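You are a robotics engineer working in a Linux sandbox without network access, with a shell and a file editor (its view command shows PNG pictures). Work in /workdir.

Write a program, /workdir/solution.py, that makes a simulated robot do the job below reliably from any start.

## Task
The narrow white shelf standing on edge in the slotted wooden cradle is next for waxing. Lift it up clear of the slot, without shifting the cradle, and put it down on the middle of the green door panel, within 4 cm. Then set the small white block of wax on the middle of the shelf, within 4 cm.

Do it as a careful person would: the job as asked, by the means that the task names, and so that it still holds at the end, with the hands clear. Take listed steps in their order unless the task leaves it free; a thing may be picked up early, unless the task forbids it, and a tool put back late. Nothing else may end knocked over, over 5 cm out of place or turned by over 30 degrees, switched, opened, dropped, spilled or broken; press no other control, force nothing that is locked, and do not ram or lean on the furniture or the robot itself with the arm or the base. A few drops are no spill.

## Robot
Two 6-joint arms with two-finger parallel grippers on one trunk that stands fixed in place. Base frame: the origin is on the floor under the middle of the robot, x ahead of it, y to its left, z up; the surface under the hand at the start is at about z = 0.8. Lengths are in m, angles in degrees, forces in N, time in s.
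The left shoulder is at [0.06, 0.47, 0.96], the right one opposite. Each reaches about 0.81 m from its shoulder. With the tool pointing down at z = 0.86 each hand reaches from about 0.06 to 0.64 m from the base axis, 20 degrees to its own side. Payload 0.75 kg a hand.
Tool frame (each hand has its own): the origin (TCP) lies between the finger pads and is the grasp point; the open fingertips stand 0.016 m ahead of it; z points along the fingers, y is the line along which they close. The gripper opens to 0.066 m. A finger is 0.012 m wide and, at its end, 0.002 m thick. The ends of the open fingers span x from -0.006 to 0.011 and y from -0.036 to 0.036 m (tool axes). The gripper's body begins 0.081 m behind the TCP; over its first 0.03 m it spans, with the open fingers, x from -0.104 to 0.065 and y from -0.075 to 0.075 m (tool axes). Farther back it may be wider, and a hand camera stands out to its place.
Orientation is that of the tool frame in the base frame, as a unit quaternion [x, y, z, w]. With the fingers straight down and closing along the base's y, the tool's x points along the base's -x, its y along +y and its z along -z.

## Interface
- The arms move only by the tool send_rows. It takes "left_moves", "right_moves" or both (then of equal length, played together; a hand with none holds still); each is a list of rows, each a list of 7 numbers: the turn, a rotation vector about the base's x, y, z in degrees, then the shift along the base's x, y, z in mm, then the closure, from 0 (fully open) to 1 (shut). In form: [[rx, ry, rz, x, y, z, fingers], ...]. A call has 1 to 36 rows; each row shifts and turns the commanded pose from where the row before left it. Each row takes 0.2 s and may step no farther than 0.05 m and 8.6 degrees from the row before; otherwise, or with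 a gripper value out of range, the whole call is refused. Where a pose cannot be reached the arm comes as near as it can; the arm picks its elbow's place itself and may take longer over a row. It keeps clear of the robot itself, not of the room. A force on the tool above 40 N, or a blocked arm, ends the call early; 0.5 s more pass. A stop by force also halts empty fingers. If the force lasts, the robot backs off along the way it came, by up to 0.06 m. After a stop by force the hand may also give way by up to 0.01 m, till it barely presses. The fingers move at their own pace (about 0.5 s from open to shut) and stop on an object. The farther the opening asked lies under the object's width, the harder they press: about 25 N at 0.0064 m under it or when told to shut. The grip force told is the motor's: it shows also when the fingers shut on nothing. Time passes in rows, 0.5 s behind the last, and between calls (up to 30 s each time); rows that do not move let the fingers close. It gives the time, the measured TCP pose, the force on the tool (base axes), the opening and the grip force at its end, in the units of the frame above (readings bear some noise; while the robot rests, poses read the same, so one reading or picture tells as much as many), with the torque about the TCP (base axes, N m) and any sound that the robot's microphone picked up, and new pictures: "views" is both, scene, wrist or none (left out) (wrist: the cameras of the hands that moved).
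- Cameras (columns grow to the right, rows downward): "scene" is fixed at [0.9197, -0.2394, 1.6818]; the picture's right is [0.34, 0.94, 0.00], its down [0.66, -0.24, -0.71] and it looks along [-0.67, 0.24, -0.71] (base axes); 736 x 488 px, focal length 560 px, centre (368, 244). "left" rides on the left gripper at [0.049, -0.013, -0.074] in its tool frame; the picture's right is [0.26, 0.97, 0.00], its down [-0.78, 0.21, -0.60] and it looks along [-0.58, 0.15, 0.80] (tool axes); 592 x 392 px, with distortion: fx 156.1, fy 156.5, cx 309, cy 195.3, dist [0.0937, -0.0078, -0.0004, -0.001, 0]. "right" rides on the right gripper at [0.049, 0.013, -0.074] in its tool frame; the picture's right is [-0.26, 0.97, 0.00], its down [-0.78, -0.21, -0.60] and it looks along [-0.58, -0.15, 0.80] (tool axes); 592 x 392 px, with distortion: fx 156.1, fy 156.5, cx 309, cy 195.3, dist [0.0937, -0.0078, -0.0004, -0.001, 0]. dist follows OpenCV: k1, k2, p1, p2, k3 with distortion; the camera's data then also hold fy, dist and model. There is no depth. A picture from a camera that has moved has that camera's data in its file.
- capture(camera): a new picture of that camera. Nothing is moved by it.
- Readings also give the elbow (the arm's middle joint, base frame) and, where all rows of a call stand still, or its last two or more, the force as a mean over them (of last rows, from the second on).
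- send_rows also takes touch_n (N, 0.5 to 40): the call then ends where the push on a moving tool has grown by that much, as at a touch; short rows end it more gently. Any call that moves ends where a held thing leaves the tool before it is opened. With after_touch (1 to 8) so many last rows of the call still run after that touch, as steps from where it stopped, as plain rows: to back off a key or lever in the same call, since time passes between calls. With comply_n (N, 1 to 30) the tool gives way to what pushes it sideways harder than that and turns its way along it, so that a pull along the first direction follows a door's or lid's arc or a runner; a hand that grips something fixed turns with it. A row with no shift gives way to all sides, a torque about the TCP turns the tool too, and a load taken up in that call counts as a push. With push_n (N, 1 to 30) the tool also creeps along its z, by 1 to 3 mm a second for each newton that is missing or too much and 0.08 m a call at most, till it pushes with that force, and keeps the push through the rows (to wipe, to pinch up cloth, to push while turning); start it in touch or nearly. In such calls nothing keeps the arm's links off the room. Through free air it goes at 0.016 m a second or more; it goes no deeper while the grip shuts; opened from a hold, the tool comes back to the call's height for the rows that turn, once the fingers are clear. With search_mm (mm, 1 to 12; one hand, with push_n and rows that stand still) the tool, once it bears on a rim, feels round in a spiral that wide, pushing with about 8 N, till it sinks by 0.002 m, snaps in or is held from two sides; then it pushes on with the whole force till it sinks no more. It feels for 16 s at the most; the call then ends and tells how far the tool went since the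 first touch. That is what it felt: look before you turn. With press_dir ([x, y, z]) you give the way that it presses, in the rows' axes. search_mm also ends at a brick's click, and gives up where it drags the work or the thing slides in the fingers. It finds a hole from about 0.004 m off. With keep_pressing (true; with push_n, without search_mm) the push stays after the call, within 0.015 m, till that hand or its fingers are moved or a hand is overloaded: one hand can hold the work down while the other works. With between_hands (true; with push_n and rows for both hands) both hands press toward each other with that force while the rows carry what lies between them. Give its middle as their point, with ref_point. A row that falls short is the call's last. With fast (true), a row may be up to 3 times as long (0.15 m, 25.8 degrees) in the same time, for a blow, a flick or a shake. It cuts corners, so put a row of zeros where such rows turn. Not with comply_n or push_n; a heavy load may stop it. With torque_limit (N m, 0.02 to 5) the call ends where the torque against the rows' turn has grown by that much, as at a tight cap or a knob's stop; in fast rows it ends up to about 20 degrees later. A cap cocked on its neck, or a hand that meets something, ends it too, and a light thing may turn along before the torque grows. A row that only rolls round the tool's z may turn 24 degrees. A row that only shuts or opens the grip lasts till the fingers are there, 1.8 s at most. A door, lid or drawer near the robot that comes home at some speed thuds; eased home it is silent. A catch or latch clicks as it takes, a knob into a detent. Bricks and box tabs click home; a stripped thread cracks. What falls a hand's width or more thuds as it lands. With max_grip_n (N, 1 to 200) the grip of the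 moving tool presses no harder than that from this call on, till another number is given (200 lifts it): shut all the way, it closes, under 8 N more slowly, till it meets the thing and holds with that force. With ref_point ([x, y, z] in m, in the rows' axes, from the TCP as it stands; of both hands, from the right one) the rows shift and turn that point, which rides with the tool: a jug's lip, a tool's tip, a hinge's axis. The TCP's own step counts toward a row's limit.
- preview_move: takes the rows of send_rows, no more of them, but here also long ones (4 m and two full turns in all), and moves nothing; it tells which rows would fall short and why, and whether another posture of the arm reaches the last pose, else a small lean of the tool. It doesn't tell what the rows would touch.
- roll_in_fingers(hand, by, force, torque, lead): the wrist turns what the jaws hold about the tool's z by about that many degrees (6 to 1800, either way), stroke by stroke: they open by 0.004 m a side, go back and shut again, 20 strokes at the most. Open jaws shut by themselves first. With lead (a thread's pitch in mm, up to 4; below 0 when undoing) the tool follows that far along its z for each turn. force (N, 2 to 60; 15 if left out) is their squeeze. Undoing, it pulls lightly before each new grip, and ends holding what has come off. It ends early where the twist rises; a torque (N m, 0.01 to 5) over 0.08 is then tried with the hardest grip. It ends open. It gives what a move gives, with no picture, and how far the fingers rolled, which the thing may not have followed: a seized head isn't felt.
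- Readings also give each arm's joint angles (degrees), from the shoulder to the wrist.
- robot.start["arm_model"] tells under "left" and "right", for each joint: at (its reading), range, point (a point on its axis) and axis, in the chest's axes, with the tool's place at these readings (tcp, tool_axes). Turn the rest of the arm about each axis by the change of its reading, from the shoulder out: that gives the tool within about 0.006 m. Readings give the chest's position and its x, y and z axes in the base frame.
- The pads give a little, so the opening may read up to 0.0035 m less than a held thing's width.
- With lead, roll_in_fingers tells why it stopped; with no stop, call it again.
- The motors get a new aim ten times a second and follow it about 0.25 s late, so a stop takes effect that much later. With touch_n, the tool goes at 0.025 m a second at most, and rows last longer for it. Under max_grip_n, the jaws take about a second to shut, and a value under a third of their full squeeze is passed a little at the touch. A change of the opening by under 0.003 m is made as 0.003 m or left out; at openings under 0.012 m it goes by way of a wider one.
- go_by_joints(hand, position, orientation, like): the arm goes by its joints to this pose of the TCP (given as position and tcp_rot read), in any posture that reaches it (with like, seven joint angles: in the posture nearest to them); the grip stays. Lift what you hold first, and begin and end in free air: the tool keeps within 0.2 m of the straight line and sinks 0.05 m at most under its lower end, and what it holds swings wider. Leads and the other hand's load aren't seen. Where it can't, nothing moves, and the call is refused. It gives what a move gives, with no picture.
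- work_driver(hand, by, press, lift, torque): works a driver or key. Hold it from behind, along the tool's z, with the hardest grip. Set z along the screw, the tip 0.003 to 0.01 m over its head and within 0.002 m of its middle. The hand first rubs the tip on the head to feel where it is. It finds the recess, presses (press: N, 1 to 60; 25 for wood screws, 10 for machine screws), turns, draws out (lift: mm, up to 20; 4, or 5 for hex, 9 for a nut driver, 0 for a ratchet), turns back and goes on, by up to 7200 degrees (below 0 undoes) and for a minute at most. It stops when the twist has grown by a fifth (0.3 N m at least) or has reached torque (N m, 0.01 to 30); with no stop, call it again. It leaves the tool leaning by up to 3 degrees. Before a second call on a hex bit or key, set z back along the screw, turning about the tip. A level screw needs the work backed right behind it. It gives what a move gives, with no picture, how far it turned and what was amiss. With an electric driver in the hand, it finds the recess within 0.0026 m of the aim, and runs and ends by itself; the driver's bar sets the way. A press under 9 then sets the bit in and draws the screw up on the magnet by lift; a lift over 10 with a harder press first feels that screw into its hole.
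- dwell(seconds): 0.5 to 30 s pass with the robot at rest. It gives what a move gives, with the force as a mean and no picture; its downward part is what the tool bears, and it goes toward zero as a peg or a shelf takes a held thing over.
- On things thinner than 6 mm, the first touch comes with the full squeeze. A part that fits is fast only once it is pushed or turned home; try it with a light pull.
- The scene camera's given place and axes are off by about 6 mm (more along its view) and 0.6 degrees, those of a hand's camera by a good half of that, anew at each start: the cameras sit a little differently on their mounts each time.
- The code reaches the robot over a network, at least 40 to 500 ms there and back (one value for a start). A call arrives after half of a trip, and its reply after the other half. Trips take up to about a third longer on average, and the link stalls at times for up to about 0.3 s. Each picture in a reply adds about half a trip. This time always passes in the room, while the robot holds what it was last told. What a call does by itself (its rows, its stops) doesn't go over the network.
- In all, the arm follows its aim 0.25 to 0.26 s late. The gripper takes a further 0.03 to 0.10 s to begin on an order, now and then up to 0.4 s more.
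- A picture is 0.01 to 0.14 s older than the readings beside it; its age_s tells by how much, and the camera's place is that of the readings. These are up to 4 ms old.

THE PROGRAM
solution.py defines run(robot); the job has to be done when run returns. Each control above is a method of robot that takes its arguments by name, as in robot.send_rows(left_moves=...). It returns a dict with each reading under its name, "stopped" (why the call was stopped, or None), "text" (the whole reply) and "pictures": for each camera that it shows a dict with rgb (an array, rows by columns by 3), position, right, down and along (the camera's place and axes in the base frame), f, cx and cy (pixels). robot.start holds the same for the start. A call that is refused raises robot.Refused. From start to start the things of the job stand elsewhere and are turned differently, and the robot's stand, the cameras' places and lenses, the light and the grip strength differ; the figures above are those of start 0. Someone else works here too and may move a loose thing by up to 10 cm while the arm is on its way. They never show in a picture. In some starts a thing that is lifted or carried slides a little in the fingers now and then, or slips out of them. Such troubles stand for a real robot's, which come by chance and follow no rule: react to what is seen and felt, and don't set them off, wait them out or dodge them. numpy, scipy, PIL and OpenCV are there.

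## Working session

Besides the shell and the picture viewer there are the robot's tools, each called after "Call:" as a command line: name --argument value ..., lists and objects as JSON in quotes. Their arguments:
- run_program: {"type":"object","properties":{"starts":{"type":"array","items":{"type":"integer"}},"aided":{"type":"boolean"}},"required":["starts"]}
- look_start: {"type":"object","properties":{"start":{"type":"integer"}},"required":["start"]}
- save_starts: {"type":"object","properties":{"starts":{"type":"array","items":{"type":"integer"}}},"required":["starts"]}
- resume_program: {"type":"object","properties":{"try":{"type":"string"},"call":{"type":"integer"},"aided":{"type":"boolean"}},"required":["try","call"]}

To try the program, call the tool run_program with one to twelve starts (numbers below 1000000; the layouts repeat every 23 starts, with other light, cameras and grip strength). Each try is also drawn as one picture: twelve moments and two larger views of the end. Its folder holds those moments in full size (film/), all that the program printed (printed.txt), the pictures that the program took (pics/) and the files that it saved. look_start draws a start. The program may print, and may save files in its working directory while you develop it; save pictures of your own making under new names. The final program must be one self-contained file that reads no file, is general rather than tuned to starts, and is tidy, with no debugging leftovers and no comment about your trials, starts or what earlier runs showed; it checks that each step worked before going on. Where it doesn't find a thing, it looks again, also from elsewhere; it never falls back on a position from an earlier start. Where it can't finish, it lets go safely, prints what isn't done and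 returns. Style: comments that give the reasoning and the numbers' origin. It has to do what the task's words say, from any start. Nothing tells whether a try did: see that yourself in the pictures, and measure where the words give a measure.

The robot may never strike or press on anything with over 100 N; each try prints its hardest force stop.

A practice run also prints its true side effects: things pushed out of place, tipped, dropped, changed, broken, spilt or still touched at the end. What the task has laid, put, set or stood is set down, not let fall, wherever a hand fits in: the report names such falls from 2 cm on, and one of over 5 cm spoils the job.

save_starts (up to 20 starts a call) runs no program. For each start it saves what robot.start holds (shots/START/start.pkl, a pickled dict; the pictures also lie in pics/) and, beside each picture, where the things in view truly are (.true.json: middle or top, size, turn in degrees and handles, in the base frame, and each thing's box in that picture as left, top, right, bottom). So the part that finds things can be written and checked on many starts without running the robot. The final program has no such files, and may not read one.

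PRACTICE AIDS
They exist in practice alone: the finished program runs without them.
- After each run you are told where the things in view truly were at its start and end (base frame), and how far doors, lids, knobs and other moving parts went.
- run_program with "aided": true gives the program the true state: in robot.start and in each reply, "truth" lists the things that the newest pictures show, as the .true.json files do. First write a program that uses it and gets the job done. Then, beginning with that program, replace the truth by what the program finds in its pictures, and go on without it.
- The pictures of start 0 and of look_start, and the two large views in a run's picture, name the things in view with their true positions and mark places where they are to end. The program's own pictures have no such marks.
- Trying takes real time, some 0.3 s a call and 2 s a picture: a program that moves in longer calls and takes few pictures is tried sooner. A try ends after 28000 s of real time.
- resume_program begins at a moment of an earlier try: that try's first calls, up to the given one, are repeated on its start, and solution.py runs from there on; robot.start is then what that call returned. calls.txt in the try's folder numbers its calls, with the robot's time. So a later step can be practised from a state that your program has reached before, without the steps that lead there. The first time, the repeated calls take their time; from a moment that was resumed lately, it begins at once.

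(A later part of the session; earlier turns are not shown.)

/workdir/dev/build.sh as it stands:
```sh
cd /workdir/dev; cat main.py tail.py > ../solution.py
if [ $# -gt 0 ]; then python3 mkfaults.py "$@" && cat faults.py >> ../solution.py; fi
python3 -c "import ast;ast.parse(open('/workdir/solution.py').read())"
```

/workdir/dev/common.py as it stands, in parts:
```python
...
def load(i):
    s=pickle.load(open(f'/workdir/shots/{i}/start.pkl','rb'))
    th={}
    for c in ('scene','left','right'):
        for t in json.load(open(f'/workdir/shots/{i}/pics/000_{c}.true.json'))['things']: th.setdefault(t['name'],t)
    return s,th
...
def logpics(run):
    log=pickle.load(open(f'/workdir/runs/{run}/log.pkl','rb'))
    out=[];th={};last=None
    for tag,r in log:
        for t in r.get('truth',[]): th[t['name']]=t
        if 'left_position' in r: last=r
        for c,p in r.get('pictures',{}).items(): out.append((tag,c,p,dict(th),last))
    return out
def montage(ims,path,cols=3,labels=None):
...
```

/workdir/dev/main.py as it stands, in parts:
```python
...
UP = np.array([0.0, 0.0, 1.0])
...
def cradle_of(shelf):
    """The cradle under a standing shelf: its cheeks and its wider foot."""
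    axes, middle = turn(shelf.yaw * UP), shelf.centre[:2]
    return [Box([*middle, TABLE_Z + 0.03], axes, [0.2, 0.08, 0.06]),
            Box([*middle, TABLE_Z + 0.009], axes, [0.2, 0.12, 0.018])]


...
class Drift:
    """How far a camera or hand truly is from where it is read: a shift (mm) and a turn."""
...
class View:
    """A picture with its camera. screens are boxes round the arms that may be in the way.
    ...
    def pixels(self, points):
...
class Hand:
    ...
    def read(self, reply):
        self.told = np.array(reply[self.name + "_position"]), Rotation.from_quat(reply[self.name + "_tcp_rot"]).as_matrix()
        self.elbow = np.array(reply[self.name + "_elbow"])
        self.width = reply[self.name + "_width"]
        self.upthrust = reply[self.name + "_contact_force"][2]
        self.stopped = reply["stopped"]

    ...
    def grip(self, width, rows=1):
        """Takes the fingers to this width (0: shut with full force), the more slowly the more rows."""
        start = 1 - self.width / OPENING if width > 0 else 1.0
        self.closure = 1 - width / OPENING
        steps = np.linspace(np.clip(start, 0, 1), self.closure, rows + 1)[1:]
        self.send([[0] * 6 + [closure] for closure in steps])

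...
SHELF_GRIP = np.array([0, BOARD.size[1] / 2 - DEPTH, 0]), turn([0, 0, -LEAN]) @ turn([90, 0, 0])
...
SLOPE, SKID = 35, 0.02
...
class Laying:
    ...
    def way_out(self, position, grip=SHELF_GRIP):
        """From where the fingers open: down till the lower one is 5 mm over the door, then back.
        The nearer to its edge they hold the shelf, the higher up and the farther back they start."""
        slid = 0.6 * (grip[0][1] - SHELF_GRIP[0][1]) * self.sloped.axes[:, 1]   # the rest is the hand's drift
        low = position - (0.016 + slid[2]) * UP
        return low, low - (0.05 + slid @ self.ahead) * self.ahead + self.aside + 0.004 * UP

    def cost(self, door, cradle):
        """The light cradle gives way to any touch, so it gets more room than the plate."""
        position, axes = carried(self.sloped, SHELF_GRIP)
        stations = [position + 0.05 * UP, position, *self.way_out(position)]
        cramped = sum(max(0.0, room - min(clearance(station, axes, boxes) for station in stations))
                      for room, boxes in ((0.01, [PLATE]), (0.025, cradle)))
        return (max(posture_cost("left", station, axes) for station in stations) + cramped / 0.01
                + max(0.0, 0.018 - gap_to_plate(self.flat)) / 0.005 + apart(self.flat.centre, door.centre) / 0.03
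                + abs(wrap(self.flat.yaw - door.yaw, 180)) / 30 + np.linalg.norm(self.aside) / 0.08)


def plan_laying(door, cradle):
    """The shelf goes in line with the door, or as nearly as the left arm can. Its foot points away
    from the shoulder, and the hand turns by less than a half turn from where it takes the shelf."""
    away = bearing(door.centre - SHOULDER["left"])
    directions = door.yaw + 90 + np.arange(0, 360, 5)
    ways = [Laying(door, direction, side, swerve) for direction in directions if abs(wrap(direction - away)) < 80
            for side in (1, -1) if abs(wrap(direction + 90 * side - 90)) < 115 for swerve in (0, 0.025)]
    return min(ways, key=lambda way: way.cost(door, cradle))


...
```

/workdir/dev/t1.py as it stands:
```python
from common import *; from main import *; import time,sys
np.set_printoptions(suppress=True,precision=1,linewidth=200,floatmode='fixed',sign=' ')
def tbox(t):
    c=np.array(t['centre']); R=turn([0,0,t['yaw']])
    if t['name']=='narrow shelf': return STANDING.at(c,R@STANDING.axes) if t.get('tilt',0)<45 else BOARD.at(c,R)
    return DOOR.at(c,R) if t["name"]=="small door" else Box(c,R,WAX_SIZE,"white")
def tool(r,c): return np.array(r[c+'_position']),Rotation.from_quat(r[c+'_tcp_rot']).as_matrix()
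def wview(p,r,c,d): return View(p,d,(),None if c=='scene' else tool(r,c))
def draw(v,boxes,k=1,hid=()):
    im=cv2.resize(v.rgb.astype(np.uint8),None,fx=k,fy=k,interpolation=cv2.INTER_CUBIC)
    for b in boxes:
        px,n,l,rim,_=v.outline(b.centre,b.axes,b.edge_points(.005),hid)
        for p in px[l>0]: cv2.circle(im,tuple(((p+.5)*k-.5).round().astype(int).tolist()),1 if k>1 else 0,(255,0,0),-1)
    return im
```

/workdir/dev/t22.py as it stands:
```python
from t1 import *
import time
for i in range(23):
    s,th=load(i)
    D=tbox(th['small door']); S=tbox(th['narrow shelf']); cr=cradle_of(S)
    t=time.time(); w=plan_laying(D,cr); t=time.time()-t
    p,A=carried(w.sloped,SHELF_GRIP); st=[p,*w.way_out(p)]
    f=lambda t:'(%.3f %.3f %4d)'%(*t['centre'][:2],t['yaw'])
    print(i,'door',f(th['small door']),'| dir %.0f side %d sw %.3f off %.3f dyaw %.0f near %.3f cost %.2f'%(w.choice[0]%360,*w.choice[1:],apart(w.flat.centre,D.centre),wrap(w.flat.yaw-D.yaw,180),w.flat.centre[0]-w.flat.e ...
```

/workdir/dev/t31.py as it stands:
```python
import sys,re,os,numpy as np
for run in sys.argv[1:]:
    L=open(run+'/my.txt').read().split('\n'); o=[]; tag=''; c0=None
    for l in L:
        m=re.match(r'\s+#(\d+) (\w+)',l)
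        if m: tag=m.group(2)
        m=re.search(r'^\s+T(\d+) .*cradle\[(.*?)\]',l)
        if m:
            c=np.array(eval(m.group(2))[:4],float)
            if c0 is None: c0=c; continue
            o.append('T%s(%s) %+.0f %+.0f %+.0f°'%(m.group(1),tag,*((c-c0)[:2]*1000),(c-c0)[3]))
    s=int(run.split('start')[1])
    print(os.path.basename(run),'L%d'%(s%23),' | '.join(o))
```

View /tmp/a.png

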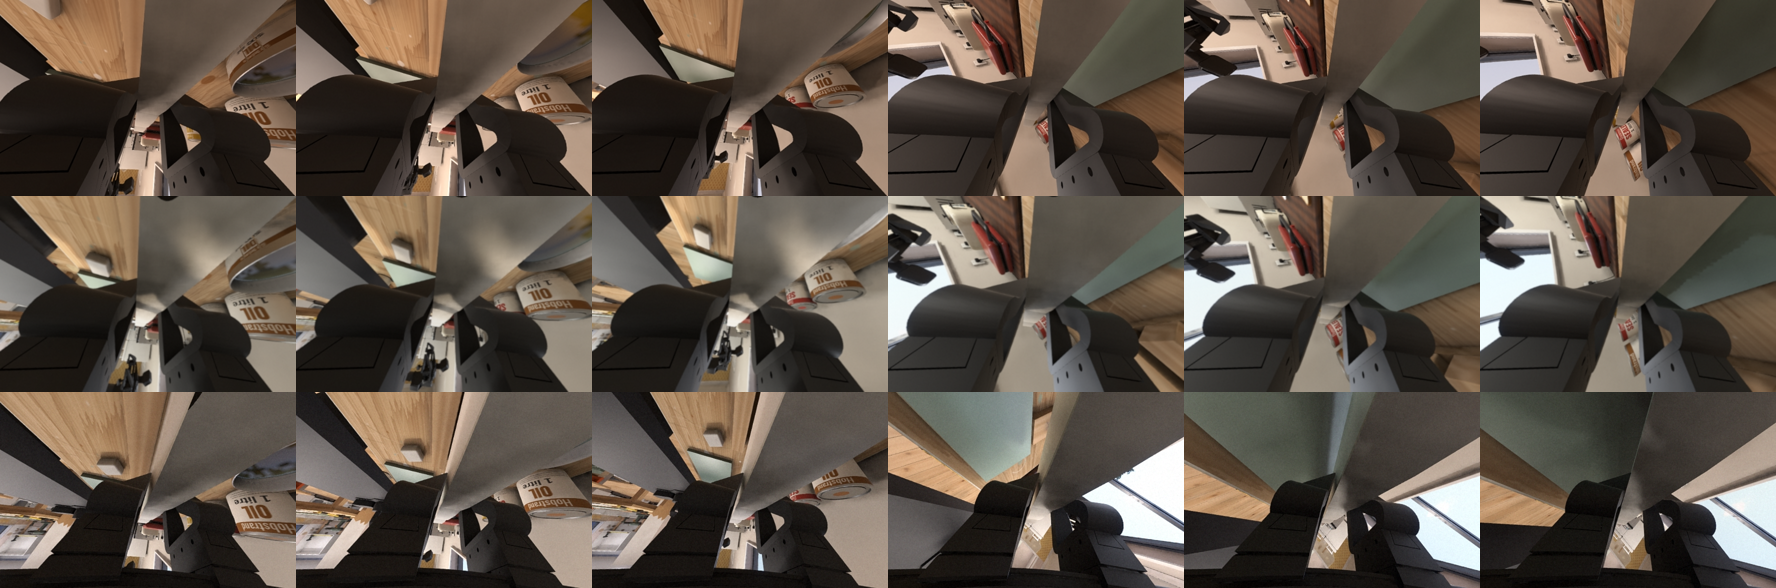

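```bash
cd /workdir; cat dev/t30.py; cat > dev/t35.py <<'E'
import sys,re,os,pickle,numpy as np
rows=[]
for run in sys.argv[1:]:
    L=open(run+'/my.txt').read().split('\n')
    H=[l for l in L if l.startswith('held')]
    if not H: continue
    g=np.array(re.findall(r'\[([^\]]*)\]',H[-1])[0].split(),float)
    log=pickle.load(open(run+'/log.pkl','rb'))
    lo=[r for t,r in log[1:] if t=='lower_shelf' and 'left_moves' in r['call']]
    rel=[r for t,r in log[1:] if t=='release_shelf'][:-1]
    if not rel: continue
    z0=lo[-1]['left_position'][2]; w0=log[0][1]['left_width']
    s=int(run.split('start')[1])
    tr=' '.join('%.0f%s'%((r['left_position'][2]-z0)*1000,'*' if r['left_width']<w0-0.0005 else '') for r in rel)
    rows.append((s%23,'L%-2d %-13s dy%+3.0f dz%+3.0f z0 %.3f  %s'%(s%23,os.path.basename(run),g[1]-35,g[2],z0,tr)))
for r in sorted(rows): print(r[1])
E
python3 dev/t35.py runs/01[3-6]*
```

```text
import sys,re,os,numpy as np,pickle
for run in sys.argv[1:]:
    log=pickle.load(open(run+'/log.pkl','rb')); txt=open(run+'/my.txt').read()
    R=[r for t,r in log if t in ('lower_shelf','release_shelf') and 'call' in r and 'left_moves' in r['call']]
    if not R: continue
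    k=next(i for i,r in enumerate(R) if r['left_width']>.05)
    P=np.array([r['left_position'] for r in R[k-1:]])*1000; F=np.array([r['left_contact_force'][2] for r in R[k-1:]]); W=np.array([r['left_width'] for r in R[k-1:]])*1000
    h=re.findall(r'^held <(\S+) (\S+) .*?> <(\S+) (\S+) (\S+) y(\S+) t(\S+),(\S+)> \S+ \S+ \[(.*?)\]',txt,re.M)[-1]
    f=re.search(r'^flat <(\S+) (\S+) \S+ y(\S+) .*> 0\.[5-9]',txt,re.M)
    d=P[-2,:2]-P[1,:2]; u=-d/np.linalg.norm(d)
    e=(np.array([float(f[1]),float(f[2])])-np.array([float(h[2]),float(h[3])]))*1000
    print(os.path.basename(run).ljust(12),'grip',h[8].ljust(17),'z0 %.0f dz'%P[0,2],' '.join('%3.0f'%(z-P[0,2]) for z in P[1:-1,2][:11]).ljust(44),'back %.0f Fmax %4.1f wmin %.1f skid %3.0f n%d'%(np.linalg.norm(d),F.max(),W[1:].min(),e@u,len(P)))
L1  014_start1    dy+20 dz -6 z0 0.883  -3 -7 -17 -24 -27* -27* -27 -27 -20
L2  015_start71   dy +4 dz +2 z0 0.876  -5 -11 -16 -17* -16* -17* -16* -18 -17 -17 -14
L3  014_start26   dy +6 dz+12 z0 0.869  -4 -15 -18* -20 -23 -10 -11
L3  015_start72   dy+24 dz+12 z0 0.880  -1 -9 -20 -25 -29 -29 -25 -20
L3  016_start72   dy+34 dz+11 z0 0.886  -1 -10 -19 -30 -35* -33 -23
L4  014_start27   dy -2 dz +5 z0 0.877  1 -1 -10 -16 -22 -26 -19 -11 -11
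L5  015_start74   dy +8 dz +0 z0 0.881  -17 -19 -28* -27 -16 -15
L6  013_start52   dy +2 dz -3 z0 0.876  -2 -11 -16 -17 -20 -20 -18 -15
L6  015_start75   dy +4 dz +0 z0 0.878  -1 -4 -17 -16 -17 -18 -15
L7  013_start53   dy +2 dz -6 z0 0.873  -1 -14 -17 -21 -22 -14
L8  013_start54   dy +0 dz +1 z0 0.875  -1 -16 -21 -21* -21 -16 -10
L9  013_start55   dy+14 dz -7 z0 0.890  -5 -16 -23 -25* -25* -24 -18 -15
L9  015_start78   dy+16 dz-12 z0 0.896  -2 -10 -23 -29 -26 -18 -16
L10 013_start56   dy-20 dz +8 z0 0.872  -9 -10 -11 -17* -15 -5 -5
L10 016_start56   dy-20 dz +9 z0 0.873  -10 -9 -9 -17 -17 -5 -5
L11 013_start57   dy +9 dz -1 z0 0.881  1 -3 -12 -20 -23* -23* -23 -21 -15
L11 014_start34   dy+13 dz -5 z0 0.881  -1 -4 -15 -21 -22 -21* -21* -21* -20 -16
L12 013_start58   dy+16 dz +8 z0 0.878  -1 -9 -21 -24* -24* -24 -22 -16
L12 014_start35   dy+19 dz+17 z0 0.874  -7 -19 -20 -21* -20* -21* -20* -30 -24 -20
L12 015_start35   dy+18 dz+17 z0 0.874  -10 -20 -20 -20* -20* -20* -21* -20*
L12 015_start81   dy +8 dz +5 z0 0.878  -2 -7 -17 -24* -24* -19 -15 -15
L12 016_start35   dy+18 dz+20 z0 0.871  -14 -17* -18* -18* -18* -18* -19* -19*
L13 013_start59   dy -7 dz +7 z0 0.878  -3 -9 -17 -24* -24 -14 -9 -10
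L13 014_start36   dy -7 dz +4 z0 0.875  -2 -7 -13 -21* -20* -18 -9 -8
L13 015_start82   dy -6 dz +5 z0 0.878  -15 -16 -23* -23 -15 -9 -10
L14 013_start60   dy+13 dz -0 z0 0.883  -2 -21 -21 -22* -22* -22* -22* -21* -19* -19*
L14 014_start37   dy+11 dz -3 z0 0.878  -1 -4 -15 -18 -18* -18* -18* -18 -17 -14 -11 -12 -11 -11 -11 -11 90
L14 015_start83   dy+12 dz -1 z0 0.882  -3 -21 -22* -22* -22* -22* -21 -21 -21 -19 -18
L15 014_start38   dy-11 dz +3 z0 0.874  -12 -14 -23 -23 -11 -8 -7
L16 014_start39   dy +4 dz +1 z0 0.880  -3 -9 -17 -22* -27 -14 -12 -14
L17 013_start40   dy+11 dz -2 z0 0.881  -4 -12 -25 -23 -24 -28 -27 -22 -13 -15
L19 013_start42   dy +5 dz +3 z0 0.882  -14 -20 -19 -25 -25 -21 -13 -14
L19 015_start65   dy-10 dz +6 z0 0.875  -19 -19 -16 -19 -20 -14 -19 -15 -9 -10 -7
L21 013_start44   dy -9 dz +8 z0 0.879  -5 -13 -13 -15 -14* -11* -7*
L21 015_start67   dy -8 dz+11 z0 0.883  -1 -14 -12 -14 -15 -13* -11*
L22 015_start68   dy -6 dz +2 z0 0.875  -1 -8 -17 -19 -19* -19 -17 -9
```

```bash
cd /workdir/dev && python3 - <<'E'
s=open('main.py').read()
def rep(a,b):
    global s
    assert s.count(a)==1,(s.count(a),a)
    s=s.replace(a,b)
rep('''        slid = 0.6 * (grip[0][1] - SHELF_GRIP[0][1]) * self.sloped.axes[:, 1]   # the rest is the hand's drift
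        low = position - (0.016 + slid[2]) * UP
        return low, low - (0.05 + slid @ self.ahead) * self.ahead + self.aside + 0.004 * UP
''','''        # A hand that sags under the load seems to be both nearer to the edge and above the shelf's face.
        _, nearer, above = grip[0] - SHELF_GRIP[0]
        slid = 0.6 * (nearer - self.choice[1] * above * np.tan(np.radians(SLOPE))) * self.sloped.axes[:, 1]
        low = position - (0.016 + slid[2]) * UP
        return low, low - (0.05 + slid @ self.ahead) * self.ahead + self.aside + 0.006 * UP
''')
open('main.py','w').write(s)
E
python3 - <<'E'
from t1 import *
for i in (0,12):
    s,th=load(i)
    D=tbox(th['small door']); S=tbox(th['narrow shelf']); cr=cradle_of(S)
    w=plan_laying(D,cr); print(w.choice, w.sloped.axes.round(2))
E
```

```text
(np.float64(1.4210854715202004e-14), 1, 0) [[-0.0 -0.8  0.6]
 [ 1.0 -0.0  0.0]
 [-0.0  0.6  0.8]]
(np.float64(265.0), -1, 0.025) [[-1.0  0.1  0.1]
 [ 0.1  0.8  0.6]
 [-0.0  0.6 -0.8]]
```

```bash
cd /workdir/dev && python3 - <<'E'
s=open('main.py').read()
a=s.index('        """From where the fingers open: down till'); b=s.index('    def cost(self, door, cradle)')
s=s[:a]+'''        """From where the fingers open: down till the lower one is 5 mm over the door, then back and a
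        little up. They start higher if the shelf has slid in them; half of what shows of that is drift."""
        higher = self.sloped.axes[2] @ (grip[0] - SHELF_GRIP[0])
        low = position - (0.016 + higher / 2) * UP
        return low, low - 0.05 * self.ahead + self.aside + 0.006 * UP

'''+s[b:]
s=s.replace("for swerve in (0, 0.025)]","for swerve in (0, 0.02)]")
open('main.py','w').write(s)
E
python3 t22.py | cut -c1-170; cd ..; sh dev/build.sh
```

```text
0 door (0.345 -0.039  -90) | dir 0 side 1 sw 0.000 off 0.000 dyaw 0 near 0.285 cost 0.00 post 0.00 plate [39, 26, 10] cradle [225, 221, 257] 0.04s
1 door (0.395 -0.170  -90) | dir 0 side 1 sw 0.000 off 0.000 dyaw 0 near 0.335 cost 0.06 post 0.06 plate [68, 58, 30] cradle [225, 221, 257] 0.05s
2 door (0.345 -0.207  -90) | dir 350 side 1 sw 0.000 off 0.000 dyaw -10 near 0.258 cost 0.33 post 0.00 plate [41, 28, 12] cradle [210, 205, 235] 0.04s
3 door (0.347 -0.052  175) | dir 260 side -1 sw 0.000 off 0.018 dyaw -5 near 0.197 cost 1.38 post 0.41 plate [117, 109, 119] cradle [64, 50, 42] 0.04s
4 door (0.343 -0.130  -90) | dir 0 side 1 sw 0.000 off 0.000 dyaw 0 near 0.283 cost 0.00 post 0.00 plate [37, 24, 10] cradle [225, 221, 257] 0.04s
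5 door (0.345 -0.218  -90) | dir 345 side 1 sw 0.000 off 0.000 dyaw -15 near 0.246 cost 0.50 post 0.00 plate [43, 31, 13] cradle [202, 197, 223] 0.04s
6 door (0.316 -0.121   95) | dir 5 side 1 sw 0.000 off 0.000 dyaw -0 near 0.242 cost 0.41 post 0.00 plate [22, 7, 5] cradle [268, 264, 302] 0.04s
7 door (0.345 -0.115  -90) | dir 0 side 1 sw 0.000 off 0.000 dyaw 0 near 0.285 cost 0.00 post 0.00 plate [39, 26, 10] cradle [225, 221, 257] 0.04s
8 door (0.395 -0.107  -90) | dir 0 side 1 sw 0.000 off 0.000 dyaw 0 near 0.335 cost 0.00 post 0.00 plate [68, 58, 30] cradle [225, 221, 257] 0.04s
9 door (0.352 -0.030   -1) | dir 259 side -1 sw 0.000 off 0.018 dyaw -10 near 0.201 cost 1.01 post 0.08 plate [123, 115, 127] cradle [55, 46, 35] 0.04s
10 door (0.345 -0.089  -90) | dir 0 side 1 sw 0.000 off 0.000 dyaw 0 near 0.285 cost 0.00 post 0.00 plate [39, 26, 10] cradle [225, 221, 257] 0.04s
11 door (0.345 -0.119  -90) | dir 0 side 1 sw 0.000 off 0.000 dyaw 0 near 0.285 cost 0.00 post 0.00 plate [39, 26, 10] cradle [225, 221, 257] 0.04s
12 door (0.424 -0.037  175) | dir 265 side -1 sw 0.020 off 0.000 dyaw 0 near 0.259 cost 0.69 post 0.44 plate [156, 149, 138] cradle [26, 26, 29] 0.04s
13 door (0.295 -0.230  -90) | dir 340 side 1 sw 0.000 off 0.018 dyaw -20 near 0.202 cost 1.42 post 0.00 plate [33, 17, 8] cradle [180, 176, 199] 0.04s
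14 door (0.305 -0.230  -90) | dir 340 side 1 sw 0.000 off 0.016 dyaw -20 near 0.210 cost 1.20 post 0.00 plate [34, 19, 10] cradle [182, 177, 200] 0.04s
15 door (0.345 -0.163  -90) | dir 0 side 1 sw 0.000 off 0.000 dyaw 0 near 0.285 cost 0.00 post 0.00 plate [39, 26, 10] cradle [225, 221, 257] 0.04s
16 door (0.395 -0.072  -90) | dir 0 side 1 sw 0.000 off 0.000 dyaw 0 near 0.335 cost 0.00 post 0.00 plate [68, 58, 30] cradle [225, 221, 257] 0.04s
17 door (0.345 -0.151  -90) | dir 0 side 1 sw 0.000 off 0.000 dyaw 0 near 0.285 cost 0.00 post 0.00 plate [39, 26, 10] cradle [225, 221, 257] 0.04s
18 door (0.345 -0.170  -90) | dir 0 side 1 sw 0.000 off 0.000 dyaw 0 near 0.285 cost 0.00 post 0.00 plate [39, 26, 10] cradle [225, 221, 257] 0.04s
19 door (0.345 -0.220  -90) | dir 345 side 1 sw 0.000 off 0.000 dyaw -15 near 0.246 cost 0.58 post 0.08 plate [43, 31, 13] cradle [202, 197, 223] 0.04s
20 door (0.326 -0.129   88) | dir 358 side 1 sw 0.000 off 0.000 dyaw 0 near 0.260 cost 0.18 post 0.00 plate [29, 16, 8] cradle [198, 192, 234] 0.04s
21 door (0.297 -0.012   92) | dir 2 side 1 sw 0.000 off 0.000 dyaw 0 near 0.231 cost 0.75 post 0.00 plate [20, 4, 2] cradle [229, 222, 258] 0.04s
22 door (0.324 -0.161   91) | dir 1 side 1 sw 0.000 off 0.000 dyaw -0 near 0.261 cost 0.33 post 0.00 plate [26, 13, 6] cradle [218, 214, 254] 0.04s
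```

Call:
run_program --starts '[35,58,104,95,101,90,84,85,86,87,88,89]' --aided true

```text
start 35: the program ran to its end; ended at 167 s after 107 calls; force stops 0; side effects: none; picture: runs/017_start35/film.png
truly, at the start (base frame, m): narrow shelf middle [0.489, 0.22, 0.878], turned -90.0 degrees; small door middle [0.424, -0.037, 0.808], turned 175.0 degrees; wax block middle [0.36, 0.117, 0.812], turned -97.0 degrees; edging cradle middle [0.489, 0.22, 0.83], turned -90.0 degrees; pot of worktop oil middle [0.659, 0.25, 0.833], turned -90.0 degrees; pencilled batten middle [0.569, -0.21, 0.809], turned 180.0 degrees
truly, at the end (base frame, m): narrow shelf middle [0.421, -0.019, 0.824], turned -3.0 degrees; small door middle [0.424, -0.037, 0.808], turned 175.0 degrees; wax block middle [0.426, -0.022, 0.844], turned -128.0 degrees; pencilled batten middle [0.569, -0.21, 0.809], turned 180.0 degrees; slice of bread middle [0.39, -0.479, 0.807]; edging cradle middle [0.484, 0.22, 0.83], turned -90.0 degrees; tin of wax middle [0.819, -0.135, 0.862], turned -87.0 degrees

start 58: the program ran to its end; ended at 199 s after 115 calls; force stops 0; side effects: none; picture: runs/017_start58/film.png
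truly, at the start (base frame, m): narrow shelf middle [0.489, 0.22, 0.878], turned -90.0 degrees; small door middle [0.424, -0.037, 0.808], turned 175.0 degrees; wax block middle [0.36, 0.117, 0.812], turned -97.0 degrees; edging cradle middle [0.489, 0.22, 0.83], turned -90.0 degrees; pot of worktop oil middle [0.659, 0.25, 0.833], turned -90.0 degrees; pencilled batten middle [0.569, -0.21, 0.809], turned -180.0 degrees
truly, at the end (base frame, m): narrow shelf middle [0.424, -0.026, 0.824], turned -3.0 degrees; small door middle [0.424, -0.037, 0.808], turned 175.0 degrees; wax block middle [0.428, -0.027, 0.844], turned -129.0 degrees; pencilled batten middle [0.569, -0.21, 0.809], turned -180.0 degrees; slice of bread middle [0.39, -0.479, 0.807]; tin of wax middle [0.819, -0.135, 0.862], turned -87.0 degrees; edging cradle middle [0.489, 0.22, 0.83], turned -90.0 degrees

start 104: the program ran to its end; ended at 135 s after 95 calls; force stops 0; side effects: none; picture: runs/017_start104/film.png
truly, at the start (base frame, m): narrow shelf middle [0.489, 0.22, 0.878], turned -90.0 degrees; small door middle [0.424, -0.037, 0.808], turned 175.0 degrees; wax block middle [0.36, 0.117, 0.812], turned -97.0 degrees; edging cradle middle [0.489, 0.22, 0.83], turned -90.0 degrees; pot of worktop oil middle [0.659, 0.25, 0.833], turned -90.0 degrees; pencilled batten middle [0.569, -0.21, 0.809], turned 180.0 degrees; paint pot middle [0.73, 0.47, 0.833], turned -90.0 degrees
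truly, at the end (base frame, m): narrow shelf middle [0.425, -0.037, 0.824], turned -4.0 degrees; small door middle [0.424, -0.037, 0.808], turned 175.0 degrees; wax block middle [0.435, -0.036, 0.844], turned -55.0 degrees; pencilled batten middle [0.569, -0.21, 0.809], turned 180.0 degrees; slice of bread middle [0.39, -0.479, 0.807]; edging cradle middle [0.489, 0.22, 0.83], turned -90.0 degrees; tin of wax middle [0.819, -0.135, 0.862], turned -87.0 degrees

start 95: the program ran to its end; ended at 163 s after 105 calls; force stops 0; side effects: none; picture: runs/017_start95/film.png
truly, at the start (base frame, m): narrow shelf middle [0.48, 0.217, 0.878], turned -90.0 degrees; small door middle [0.347, -0.052, 0.808], turned 175.0 degrees; wax block middle [0.323, 0.227, 0.812], turned -121.0 degrees; edging cradle middle [0.48, 0.217, 0.83], turned -90.0 degrees; paint pot middle [0.68, 0.42, 0.833], turned -90.0 degrees; pencilled batten middle [0.56, -0.213, 0.809], turned 180.0 degrees; pot of worktop oil middle [0.65, 0.247, 0.833], turned -90.0 degrees
truly, at the end (base frame, m): narrow shelf middle [0.367, -0.046, 0.824], turned -15.0 degrees; small door middle [0.347, -0.052, 0.808], turned 175.0 degrees; wax block middle [0.371, -0.04, 0.844], turned -152.0 degrees; pencilled batten middle [0.56, -0.213, 0.809], turned 180.0 degrees; slice of bread middle [0.34, -0.529, 0.807]; edging cradle middle [0.48, 0.217, 0.83], turned -90.0 degrees

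start 101: the program ran to its end; ended at 152 s after 89 calls; force stops 0; side effects: none; picture: runs/017_start101/film.png
truly, at the start (base frame, m): narrow shelf middle [0.48, 0.23, 0.878], turned -90.0 degrees; small door middle [0.352, -0.03, 0.808], turned -1.0 degrees; wax block middle [0.359, 0.215, 0.812], turned 19.0 degrees; slice of bread middle [0.34, -0.529, 0.807]; slice of bread middle [0.35, -0.669, 0.807]; edging cradle middle [0.48, 0.23, 0.83], turned -90.0 degrees; sandwich press plate middle [0.673, -0.7, 0.893], turned to -0.0 degrees (shut 0.0, open 100.0); pencilled batten middle [0.56, -0.2, 0.809], turned -180.0 degrees; sandwich press middle [0.696, -0.7, 0.834], turned -90.0 degrees; pot of worktop oil middle [0.65, 0.26, 0.833], turned -90.0 degrees
truly, at the end (base frame, m): narrow shelf middle [0.367, -0.035, 0.824], turned -11.0 degrees; small door middle [0.352, -0.029, 0.808], turned -1.0 degrees; wax block middle [0.356, -0.05, 0.844], turned -62.0 degrees; pencilled batten middle [0.56, -0.2, 0.809], turned -180.0 degrees; edging cradle middle [0.48, 0.231, 0.83], turned -89.0 degrees
truly, parts that move: sandwich press plate turns from 0 (shut) to 100 (open) degrees: -0 at the start, -0 to -0 on the way, -0 at the end

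start 90: the program ran to its end; ended at 195 s after 109 calls; force stops 0; side effects: none; picture: runs/017_start90/film.png
truly, at the start (base frame, m): narrow shelf middle [0.48, 0.272, 0.878], turned -90.0 degrees; small door middle [0.297, -0.012, 0.808], turned 92.0 degrees; wax block middle [0.262, 0.186, 0.812], turned -162.0 degrees; slice of bread middle [0.34, -0.479, 0.807]; slice of bread middle [0.35, -0.619, 0.807]; sandwich press plate middle [0.673, -0.65, 0.893], turned to -0.0 degrees (shut 0.0, open 100.0); edging cradle middle [0.48, 0.272, 0.83], turned -90.0 degrees; sandwich press middle [0.696, -0.65, 0.834], turned -90.0 degrees; pencilled batten middle [0.56, -0.158, 0.809], turned -180.0 degrees; side plate middle [0.36, -0.83, 0.81], turned -180.0 degrees
truly, at the end (base frame, m): narrow shelf middle [0.277, -0.011, 0.824], turned -89.0 degrees; small door middle [0.297, -0.012, 0.808], turned 92.0 degrees; wax block middle [0.277, -0.014, 0.844], turned 114.0 degrees; pencilled batten middle [0.56, -0.158, 0.809], turned -180.0 degrees; slice of bread middle [0.34, -0.479, 0.807]; edging cradle middle [0.481, 0.272, 0.83], turned -90.0 degrees
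truly, parts that move: sandwich press plate turns from 0 (shut) to 100 (open) degrees: -0 at the start, -0 to -0 on the way, -0 at the end

start 84: the program ran to its end; ended at 128 s after 90 calls; force stops 0; side effects: none; picture: runs/017_start84/film.png
truly, at the start (base frame, m): narrow shelf middle [0.48, 0.187, 0.878], turned -90.0 degrees; small door middle [0.345, -0.163, 0.808], turned -90.0 degrees; wax block middle [0.322, 0.141, 0.812], turned 171.0 degrees; edging cradle middle [0.48, 0.187, 0.83], turned -90.0 degrees; pot of worktop oil middle [0.65, 0.217, 0.833], turned -90.0 degrees; pencilled batten middle [0.56, -0.243, 0.809], turned 180.0 degrees; paint pot middle [0.68, 0.37, 0.833], turned -90.0 degrees
truly, at the end (base frame, m): narrow shelf middle [0.341, -0.164, 0.824], turned -91.0 degrees; small door middle [0.345, -0.163, 0.808], turned -90.0 degrees; wax block middle [0.334, -0.17, 0.844], turned 113.0 degrees; slice of bread middle [0.34, -0.579, 0.807]; pencilled batten middle [0.56, -0.243, 0.809], turned 180.0 degrees; edging cradle middle [0.481, 0.187, 0.83], turned -90.0 degrees

start 85: the program ran to its end; ended at 134 s after 93 calls; force stops 0; side effects: none; picture: runs/017_start85/film.png
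truly, at the start (base frame, m): narrow shelf middle [0.53, 0.278, 0.878], turned -90.0 degrees; small door middle [0.395, -0.072, 0.808], turned -90.0 degrees; wax block middle [0.387, 0.324, 0.812], turned 28.0 degrees; edging cradle middle [0.53, 0.278, 0.83], turned -90.0 degrees; pencilled batten middle [0.61, -0.152, 0.809], turned -180.0 degrees
truly, at the end (base frame, m): narrow shelf middle [0.39, -0.071, 0.824], turned -91.0 degrees; small door middle [0.395, -0.072, 0.808], turned -90.0 degrees; wax block middle [0.384, -0.079, 0.844], turned -61.0 degrees; slice of bread middle [0.39, -0.479, 0.807]; pencilled batten middle [0.61, -0.152, 0.809], turned -180.0 degrees; edging cradle middle [0.524, 0.278, 0.83], turned -90.0 degrees

start 86: the program ran to its end; ended at 127 s after 92 calls; force stops 0; side effects: none; picture: runs/017_start86/film.png
truly, at the start (base frame, m): narrow shelf middle [0.48, 0.199, 0.878], turned -90.0 degrees; small door middle [0.345, -0.151, 0.808], turned -90.0 degrees; wax block middle [0.283, 0.108, 0.812], turned -84.0 degrees; edging cradle middle [0.48, 0.199, 0.83], turned -90.0 degrees; pot of worktop oil middle [0.65, 0.229, 0.833], turned -90.0 degrees; pencilled batten middle [0.56, -0.231, 0.809], turned -180.0 degrees; paint pot middle [0.68, 0.42, 0.833], turned -90.0 degrees
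truly, at the end (base frame, m): narrow shelf middle [0.343, -0.153, 0.824], turned -90.0 degrees; small door middle [0.345, -0.151, 0.808], turned -90.0 degrees; wax block middle [0.343, -0.152, 0.844], turned -127.0 degrees; slice of bread middle [0.34, -0.529, 0.807]; pencilled batten middle [0.56, -0.231, 0.809], turned -180.0 degrees; slice of bread middle [0.35, -0.669, 0.807]; edging cradle middle [0.478, 0.199, 0.83], turned -90.0 degrees

start 87: the program ran to its end; ended at 152 s after 92 calls; force stops 0; side effects: none; picture: runs/017_start87/film.png
truly, at the start (base frame, m): narrow shelf middle [0.48, 0.18, 0.878], turned -90.0 degrees; small door middle [0.345, -0.17, 0.808], turned -90.0 degrees; wax block middle [0.372, 0.184, 0.812], turned -49.0 degrees; edging cradle middle [0.48, 0.18, 0.83], turned -90.0 degrees; pencilled batten middle [0.56, -0.25, 0.809], turned -180.0 degrees; pot of worktop oil middle [0.65, 0.21, 0.833], turned -90.0 degrees
truly, at the end (base frame, m): narrow shelf middle [0.335, -0.171, 0.824], turned -90.0 degrees; small door middle [0.345, -0.17, 0.808], turned -90.0 degrees; wax block middle [0.326, -0.167, 0.844], turned -158.0 degrees; slice of bread middle [0.34, -0.579, 0.807]; pencilled batten middle [0.56, -0.25, 0.809], turned -180.0 degrees; edging cradle middle [0.48, 0.18, 0.83], turned -90.0 degrees

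start 88: the program ran to its end; ended at 129 s after 94 calls; force stops 0; side effects: none; picture: runs/017_start88/film.png
truly, at the start (base frame, m): narrow shelf middle [0.48, 0.13, 0.878], turned -90.0 degrees; small door middle [0.345, -0.22, 0.808], turned -90.0 degrees; wax block middle [0.353, 0.094, 0.812], turned 71.0 degrees; edging cradle middle [0.48, 0.13, 0.83], turned -90.0 degrees
truly, at the end (base frame, m): narrow shelf middle [0.331, -0.215, 0.824], turned -105.0 degrees; small door middle [0.344, -0.22, 0.808], turned -90.0 degrees; wax block middle [0.339, -0.211, 0.844], turned 43.0 degrees; slice of bread middle [0.34, -0.529, 0.807]; pencilled batten middle [0.56, -0.3, 0.809], turned 180.0 degrees; slice of bread middle [0.349, -0.669, 0.807]; sandwich press plate middle [0.673, -0.7, 0.893], turned to -0.0 degrees (shut 0.0, open 100.0)
truly, parts that move: sandwich press plate turns from 0 (shut) to 100 (open) degrees: -0 at the start, -0 to -0 on the way, -0 at the end

start 89: the program ran to its end; ended at 130 s after 88 calls; force stops 0; side effects: none; picture: runs/017_start89/film.png
truly, at the start (base frame, m): narrow shelf middle [0.48, 0.155, 0.878], turned -90.0 degrees; small door middle [0.326, -0.129, 0.808], turned 88.0 degrees; wax block middle [0.35, 0.162, 0.812], turned 149.0 degrees; edging cradle middle [0.48, 0.155, 0.83], turned -90.0 degrees; pot of worktop oil middle [0.65, 0.185, 0.833], turned -90.0 degrees; paint pot middle [0.68, 0.47, 0.833], turned -90.0 degrees; pencilled batten middle [0.56, -0.275, 0.809], turned 180.0 degrees
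truly, at the end (base frame, m): narrow shelf middle [0.317, -0.126, 0.824], turned -98.0 degrees; small door middle [0.326, -0.129, 0.808], turned 88.0 degrees; wax block middle [0.311, -0.132, 0.844], turned 113.0 degrees; slice of bread middle [0.34, -0.479, 0.807]; pencilled batten middle [0.56, -0.275, 0.809], turned 180.0 degrees; slice of bread middle [0.349, -0.619, 0.807]
```

```bash
cd /workdir && python3 dev/summ.py runs/017*; python3 dev/t31.py runs/017*; python3 dev/t35.py runs/017*; grep -h -E " T[0-9]+ .*wax" runs/017_start{35,58,104}/my.txt | cut -c1-200; sed -n '1,45p' runs/017_start85/my.txt | cut -c1-170
```

```text
017_start101 D0.91 W0.85/0.87 S0.56 s0.53 n0.69 n0.78 H0.89/0.81/y47.2 H0.86/0.72/y48.0 F0.87 M16/0.66 Xp0.00/-0.08/-0.08 Xw0.76/0.55/0.38 [l10] w0.84 w0.81 w0.77 F0.87 M16/0.66 Xp0.42/0.32/0.29 Fz (8.9, '#79set_down_wax') 
017_start104 D0.94 W0.94/0.90 S0.64 s0.59 n0.82 n0.36 H0.90/0.92/y51.6 H0.90/0.89/y51.1 F0.91 M1/0.82 Xp0.00/-0.08/-0.08 Xw0.80/0.42/0.43 [l20] w0.61 w0.48 w0.68 F0.91 M1/0.81 Xp0.52/0.35/0.30 Fz (12.1, '#85set_down_wax') 
017_start35 D0.90 W0.87/0.91 S0.69 s0.61 n0.82 n0.46 H0.88/0.88/y48.8 H0.90/0.86/y46.0 F0.89 M19/0.86 Xp0.00/-0.08/-0.08 Xw0.76/0.39/0.41 [l15] w0.62 w0.32 F0.89 M19/0.86 Xp0.00/-0.08/-0.08 Xw0.76/0.39/0.41 [r35] w0.73 w0.69 w0.59 W0.79/0.86 F0.90 M18/0.85 Xp0.51/0.30/0.32 Fz (11.3, '#97set_down_wax') 
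017_start58 D0.61 W0.59/0.90 S0.69 s0.65 n0.83 n0.41 H0.81/0.68/y63.7 H0.74/0.65/y62.0 F0.78 M11/0.63 Xp0.00/-0.08/-0.08 Xw0.75/0.43/0.45 [l20] w0.62 w0.50 w0.29 F0.78 M11/0.62 Xp0.00/-0.08/-0.08 Xw0.75/0.44/0.44 [r30] w0.75 w0.77 w0.64 W0.54/0.72 F0.78 M10/0.62 Xp0.55/0.31/0.23 Fz (14.9, '#103set_down_wax') 
017_start84 D0.90 W0.90/0.91 S0.52 s0.68 n0.89 n0.70 H0.82/0.86/y22.9 H0.83/0.83/y22.4 F0.86 M4/0.88 Xp0.00/-0.08/-0.08 Xw0.81/0.38/0.46 [l40] w0.82 w0.78 w0.75 F0.87 M4/0.88 Xp0.48/0.21/0.17 Fz (7.8, '#88rest') 
017_start85 D0.92 W0.90/0.92 S0.56 s0.65 n0.89 n0.60 H0.86/0.89/y28.2 H0.91/0.75/y27.3 F0.88 M6/0.88 Xp0.00/-0.08/-0.08 Xw0.78/0.54/0.34 [l20] w0.78 w0.77 w0.69 F0.88 M6/0.88 Xp0.57/0.40/0.34 Fz (15.4, '#83set_down_wax') 
017_start86 D0.88 W0.90/0.92 S0.50 s0.68 n0.89 n0.48 H0.80/0.91/y34.2 H0.80/0.77/y34.6 F0.86 M3/0.80 Xp0.00/-0.08/-0.08 Xw0.79/0.38/0.37 [r20] w0.79 w0.77 w0.69 W0.77/0.83 F0.85 M3/0.81 Xp0.43/0.20/0.22 Fz (8.4, '#89rest') 
017_start87 D0.95 W0.96/0.92 S0.50 s0.71 n0.90 n0.59 H0.84/0.94/y31.4 H0.83/0.81/y31.1 F0.71 M14/0.70 Xp0.04/-0.08/-0.08 Xw0.78/0.45/0.50 [l40] w0.71 w0.68 w0.64 F0.71 M14/0.70 Xp0.56/0.29/0.26 Fz (7.7, '#70take_wax') 
017_start88 D0.61 W0.88/0.94 S0.55 s0.71 n0.92 n0.67 H0.85/0.89/y27.3 H0.83/0.80/y27.4 F0.80 M17/0.70 Xp0.06/-0.01/-0.02 Xw0.72/0.41/0.32 [r25] w0.75 w0.71 w0.66 W0.58/0.76 F0.76 M15/0.67 Xp0.57/0.37/0.29 Fz (13.3, '#84set_down_wax') 
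017_start89 D0.94 W0.94/0.93 S0.53 s0.66 n0.81 n0.51 H0.92/0.95/y25.6 H0.89/0.87/y27.3 F0.90 M10/0.83 Xp0.00/-0.08/-0.08 Xw0.81/0.51/0.45 [l25] w0.71 w0.74 w0.73 F0.89 M11/0.82 Xp0.56/0.37/0.32 Fz (12.1, '#78set_down_wax') 
017_start90 D0.83 W0.80/0.92 S0.34 s0.56 n0.76 n0.37 H0.86/0.90/y28.0 H0.83/0.68/y28.8 F0.84 M20/0.53 Xp0.00/-0.08/-0.08 Xw0.72/0.46/0.37 [l10] w0.67 w0.65 w0.00 F0.87 M20/0.54 Xp0.00/-0.08/-0.08 Xw0.71/0.44/0.37 [l0] w0.75 w0.70 w0.71 F0.85 M20/0.52 Xp0.48/0.33/0.20 Fz (16.3, '#99set_down_wax') 
017_start95 D0.92 W0.94/0.89 S0.52 s0.68 n0.87 n0.54 H0.77/0.91/y43.6 H0.85/0.90/y43.9 F0.93 M22/0.83 Xp0.00/-0.08/-0.08 Xw0.81/0.54/0.28 [l15] w0.69 w0.00 F0.93 M22/0.83 Xp0.00/-0.08/-0.08 Xw0.78/0.51/0.40 [l15] w0.71 w0.74 w0.71 F0.93 M22/0.83 Xp0.53/0.28/0.28 Fz (10.1, '#95set_down_wax') 
017_start101 L9 T30(carry_shelf) +0 +1 +1°
017_start104 L12 
017_start35 L12 T33(carry_shelf) -5 +0 +0°
017_start58 L12 
017_start84 L15 T32(carry_shelf) +1 +0 +0°
017_start85 L16 T35(carry_shelf) -6 +0 +0°
017_start86 L17 T30(carry_shelf) -2 +0 +0°
017_start87 L18 
017_start88 L19 T34(carry_shelf) +1 +0 +0°
017_start89 L20 
017_start90 L21 T28(carry_shelf) +1 +0 +0°
017_start95 L3 
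L3  017_start95   dy +9 dz +5 z0 0.877  -2 -7 -17 -23* -23* -14 -10 -10
L9  017_start101  dy+13 dz -2 z0 0.883  -14 -18 -18* -19* -19* -19* -24 -19 -14
L12 017_start104  dy+16 dz +6 z0 0.880  -1 -8 -18 -26* -26* -14* -12* -11*
L12 017_start35   dy+11 dz+15 z0 0.871  -5 -15 -17* -17 -17 -7 -6
L12 017_start58   dy+27 dz +8 z0 0.884  -0 -10 -19 -30 -23 -15 -14 -15
L15 017_start84   dy-13 dz +3 z0 0.872  -7 -10 -13 -20 -21 -20 -4 -6
L16 017_start85   dy -8 dz +5 z0 0.877  -7 -15 -17 -20* -19 -10 -9
L17 017_start86   dy -0 dz -4 z0 0.873  -6 -16 -16 -21* -20 -13 -10
L18 017_start87   dy -4 dz +2 z0 0.876  -1 -13 -19 -21 -21 -9 -8
L19 017_start88   dy -8 dz -3 z0 0.871  -9 -11 -12* -12* -12* -11* -6 -6
L20 017_start89   dy -8 dz +7 z0 0.879  -1 -15 -18 -21 -20 -8 -10
L21 017_start90   dy -6 dz +9 z0 0.880  -3 -13 -16 -15 -15 -16* -15* -11* -8* -8* -8* -8* -8* -8* -8*
      T2 shelf[0.489, 0.22, 0.878, -90.0, 0] door[0.424, -0.037, 0.808, 175.0, 0] wax[0.36, 0.117, 0.812, -97.0, 0] cradle[0.489, 0.22, 0.83, -90.0, 0]
      T54 shelf[0.421, -0.018, 0.824, -2.0, 90] wax[0.356, 0.128, 0.812, -96.0, 0]
      T106 shelf[0.421, -0.019, 0.824, -3.0, 90] wax[0.426, -0.022, 0.844, -128.0, 0]
      T2 shelf[0.489, 0.22, 0.878, -90.0, 0] door[0.424, -0.037, 0.808, 175.0, 0] wax[0.36, 0.117, 0.812, -97.0, 0] cradle[0.489, 0.22, 0.83, -90.0, 0]
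      T114 shelf[0.424, -0.026, 0.824, -3.0, 90] wax[0.428, -0.027, 0.844, -129.0, 0]
      T2 shelf[0.489, 0.22, 0.878, -90.0, 0] door[0.424, -0.037, 0.808, 175.0, 0] wax[0.36, 0.117, 0.812, -97.0, 0] cradle[0.489, 0.22, 0.83, -90.0, 0]
      T94 wax[0.435, -0.036, 0.844, -55.0, 0]
door <0.380 -0.060 0.808 y90.7 t0.0,0.0> 0.9181
        #1 watch right t4 p[0.4284, -0.2812, 1.0845] w0.0661 F[-14.2, -1.5, -5.4]
      T2 shelf[0.53, 0.278, 0.878, -90.0, 0] door[0.395, -0.072, 0.808, -90.0, 0] wax[0.387, 0.324, 0.812, 28.0, 0] cradle[0.53, 0.278, 0.83, -90.0, 0]
watch <0.387 -0.071 0.808 y90.6 t0.0,0.0> (0.9033, 0.9164) [3.4 -3.4 0.4 -0.4 -0.2 0.1] [-1.4 1.5 1.0 2.5 0.7 0.5]
shelf <0.518 0.280 0.878 y90.6 t0.0,90.0> 0.5588
        #4 take_shelf left t21 p[0.5134, 0.4296, 1.0405] w0.0661 F[-20.9, -1.7, -9.1]
track <0.518 0.280 0.878 y90.6 t0.0,90.0> 0.5594 <0.518 0.280 0.878 y90.6 t0.0,90.0> 0.5593
wrist shelf <0.524 0.278 0.878 y90.9 t0.0,90.0> 0.6531
        #7 take_shelf left t24 p[0.5258, 0.2844, 0.9772] w0.0661 F[-4.4, 2.6, 3.6]
        #8 take_shelf left t25 p[0.5264, 0.28, 0.9749] w0.0661 F[6.5, -0.3, 7.5]
near shelf <0.523 0.278 0.878 y89.8 t-0.0,90.0> 0.8931 0.001837 [-1.3 -2.0 -1.6 0.7 -1.5 -0.9]
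        #10 take_shelf left t27 p[0.5221, 0.2783, 0.9277] w0.0661 F[5.9, -1.8, 6.1]
        #11 take_shelf left t28 p[0.5219, 0.2801, 0.9231] w0.0661 F[-15.9, 1.9, -1.2]
        #12 take_shelf left t28 p[0.5241, 0.2799, 0.9249] w0.0661 F[-21.0, 3.7, -3.1]
near shelf <0.523 0.278 0.878 y89.9 t-0.0,90.0> 0.5983 0.001754 [-1.3 -2.0 -3.0 0.6 -1.4 -0.8]
        #14 take_shelf left t30 p[0.5272, 0.2804, 0.9203] w0.0661 F[6.3, -0.6, 6.4]
        #15 take_shelf left t30 p[0.5256, 0.281, 0.9165] w0.0661 F[2.0, -0.4, 5.3]
        #16 take_shelf left t31 p[0.5237, 0.281, 0.9147] w0.0661 F[-1.4, 1.0, 2.9]
        #17 take_shelf left t32 p[0.5233, 0.2809, 0.9143] w0.0661 F[7.4, -0.4, 4.6]
        #18 take_shelf left t33 p[0.5229, 0.2801, 0.9144] w0.0661 F[-3.5, 1.5, 1.6]
        #19 take_shelf left t34 p[0.5229, 0.2801, 0.9143] w0.0661 F[-8.6, 2.7, -0.8]
at shelf 0.002007 [-1.0 -0.2 -1.7]
        #20 take_shelf left t35 p[0.5237, 0.2807, 0.9146] w0.0157 F[-0.6, 0.1, -0.2]
        #21 lift_shelf left t36 p[0.5221, 0.2813, 0.9151] w0.0157 F[-16.8, 4.2, -8.2]
        #22 lift_shelf left t37 p[0.5216, 0.2814, 0.9166] w0.0157 F[-14.0, 2.4, -10.6]
        #23 lift_shelf left t38 p[0.5224, 0.281, 0.9182] w0.0157 F[-5.5, 1.9, -9.4]
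        #24 lift_shelf left t38 p[0.523, 0.2809, 0.9191] w0.0157 F[-3.3, 2.4, -12.2]
        #25 lift_shelf left t39 p[0.525, 0.2801, 0.9224] w0.0157 F[-3.1, 0.9, -15.2]
        #26 lift_shelf left t40 p[0.5247, 0.2795, 0.9295] w0.0157 F[-2.0, 0.7, -14.7]
        #27 lift_shelf left t41 p[0.5236, 0.2799, 0.9376] w0.0157 F[-0.5, -0.1, -12.7]
        #28 lift_shelf left t42 p[0.5239, 0.2799, 0.9437] w0.0157 F[-2.0, -0.3, -14.2]
        #29 lift_shelf left t42 p[0.5238, 0.2807, 0.9516] w0.0157 F[-1.0, -0.6, -14.6]
        #30 lift_shelf left t43 p[0.5246, 0.2809, 0.9579] w0.0157 F[-1.4, -0.4, -14.0]
        #31 lift_shelf left t44 p[0.5245, 0.2809, 0.9652] w0.0157 F[-2.0, 0.1, -14.4]
        #32 lift_shelf left t45 p[0.5251, 0.2824, 0.9718] w0.0157 F[-2.4, 1.0, -14.1]
lift 0.003562
        #33 lift_shelf left t46 p[0.5278, 0.2804, 1.0351] w0.0157 F[-1.5, 1.6, -14.5]
        #34 carry_shelf left t52 p[0.3484, -0.0699, 0.9615] w0.0157 F[-5.0, 19.2, -2.4]
      T35 shelf[0.377, -0.075, 0.94, -92.0, 58] cradle[0.524, 0.278, 0.83, -90.0, 0]
   guesses (0.8587, 0.7149, 0.859, 0.8584, 0.8579, 0.8591, 0.8567)
held <0.387 -0.071 0.808 y90.6 t0.0,0.0> <0.371 -0.077 0.944 y88.8 t2.0,32.1> 0.8591 0.8921 [7.5 28.2 2.3] [0.6 1.4 0.3]
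        #37 lower_shelf left t54 p[0.3481, -0.0696, 0.9493] w0.0157 F[-5.4, 17.5, -1.6]
        #38 lower_shelf left t55 p[0.3538, -0.0704, 0.9413] w0.0157 F[-0.2, -6.2, 2.1]
        #39 lower_shelf left t56 p[0.355, -0.0664, 0.9279] w0.0157 F[-0.2, -5.0, 2.6]
        #40 lower_shelf left t58 p[0.3567, -0.0651, 0.9128] w0.0157 F[-0.2, -5.7, 2.3]
```

```bash
cd /workdir/dev && cat > t36.py <<'E'
from common import *
from main import *
import sys
ims=[];lab=[]
for run in sys.argv[1:]:
    P=[x for x in logpics(run) if x[0]=='take_shelf' and x[1]=='left']
    for tag,c,p,th,last in (P[0],P[2]):
        pos=np.array(last['left_position']);A=Rotation.from_quat(last['left_tcp_rot']).as_matrix()
        v=View(p,Drift(1,1)); im=cv2.resize(p['rgb'],None,fx=2,fy=2,interpolation=cv2.INTER_CUBIC)
        for y in(-.033,.033):
            for q in([-.006,y,.016],[.006,y,.016],[0,y,0]):
                u=v.pixels(pos+A@q); cv2.circle(im,tuple(((u+.5)*2).round().astype(int).tolist()),2,(255,0,0),-1)
        ims.append(im[200:620,330:930]);lab.append(run)
montage(ims,'/tmp/a.png',2,lab)
E
python3 t36.py 017_start85 017_start104 015_start78
```

```text
(no output)
```

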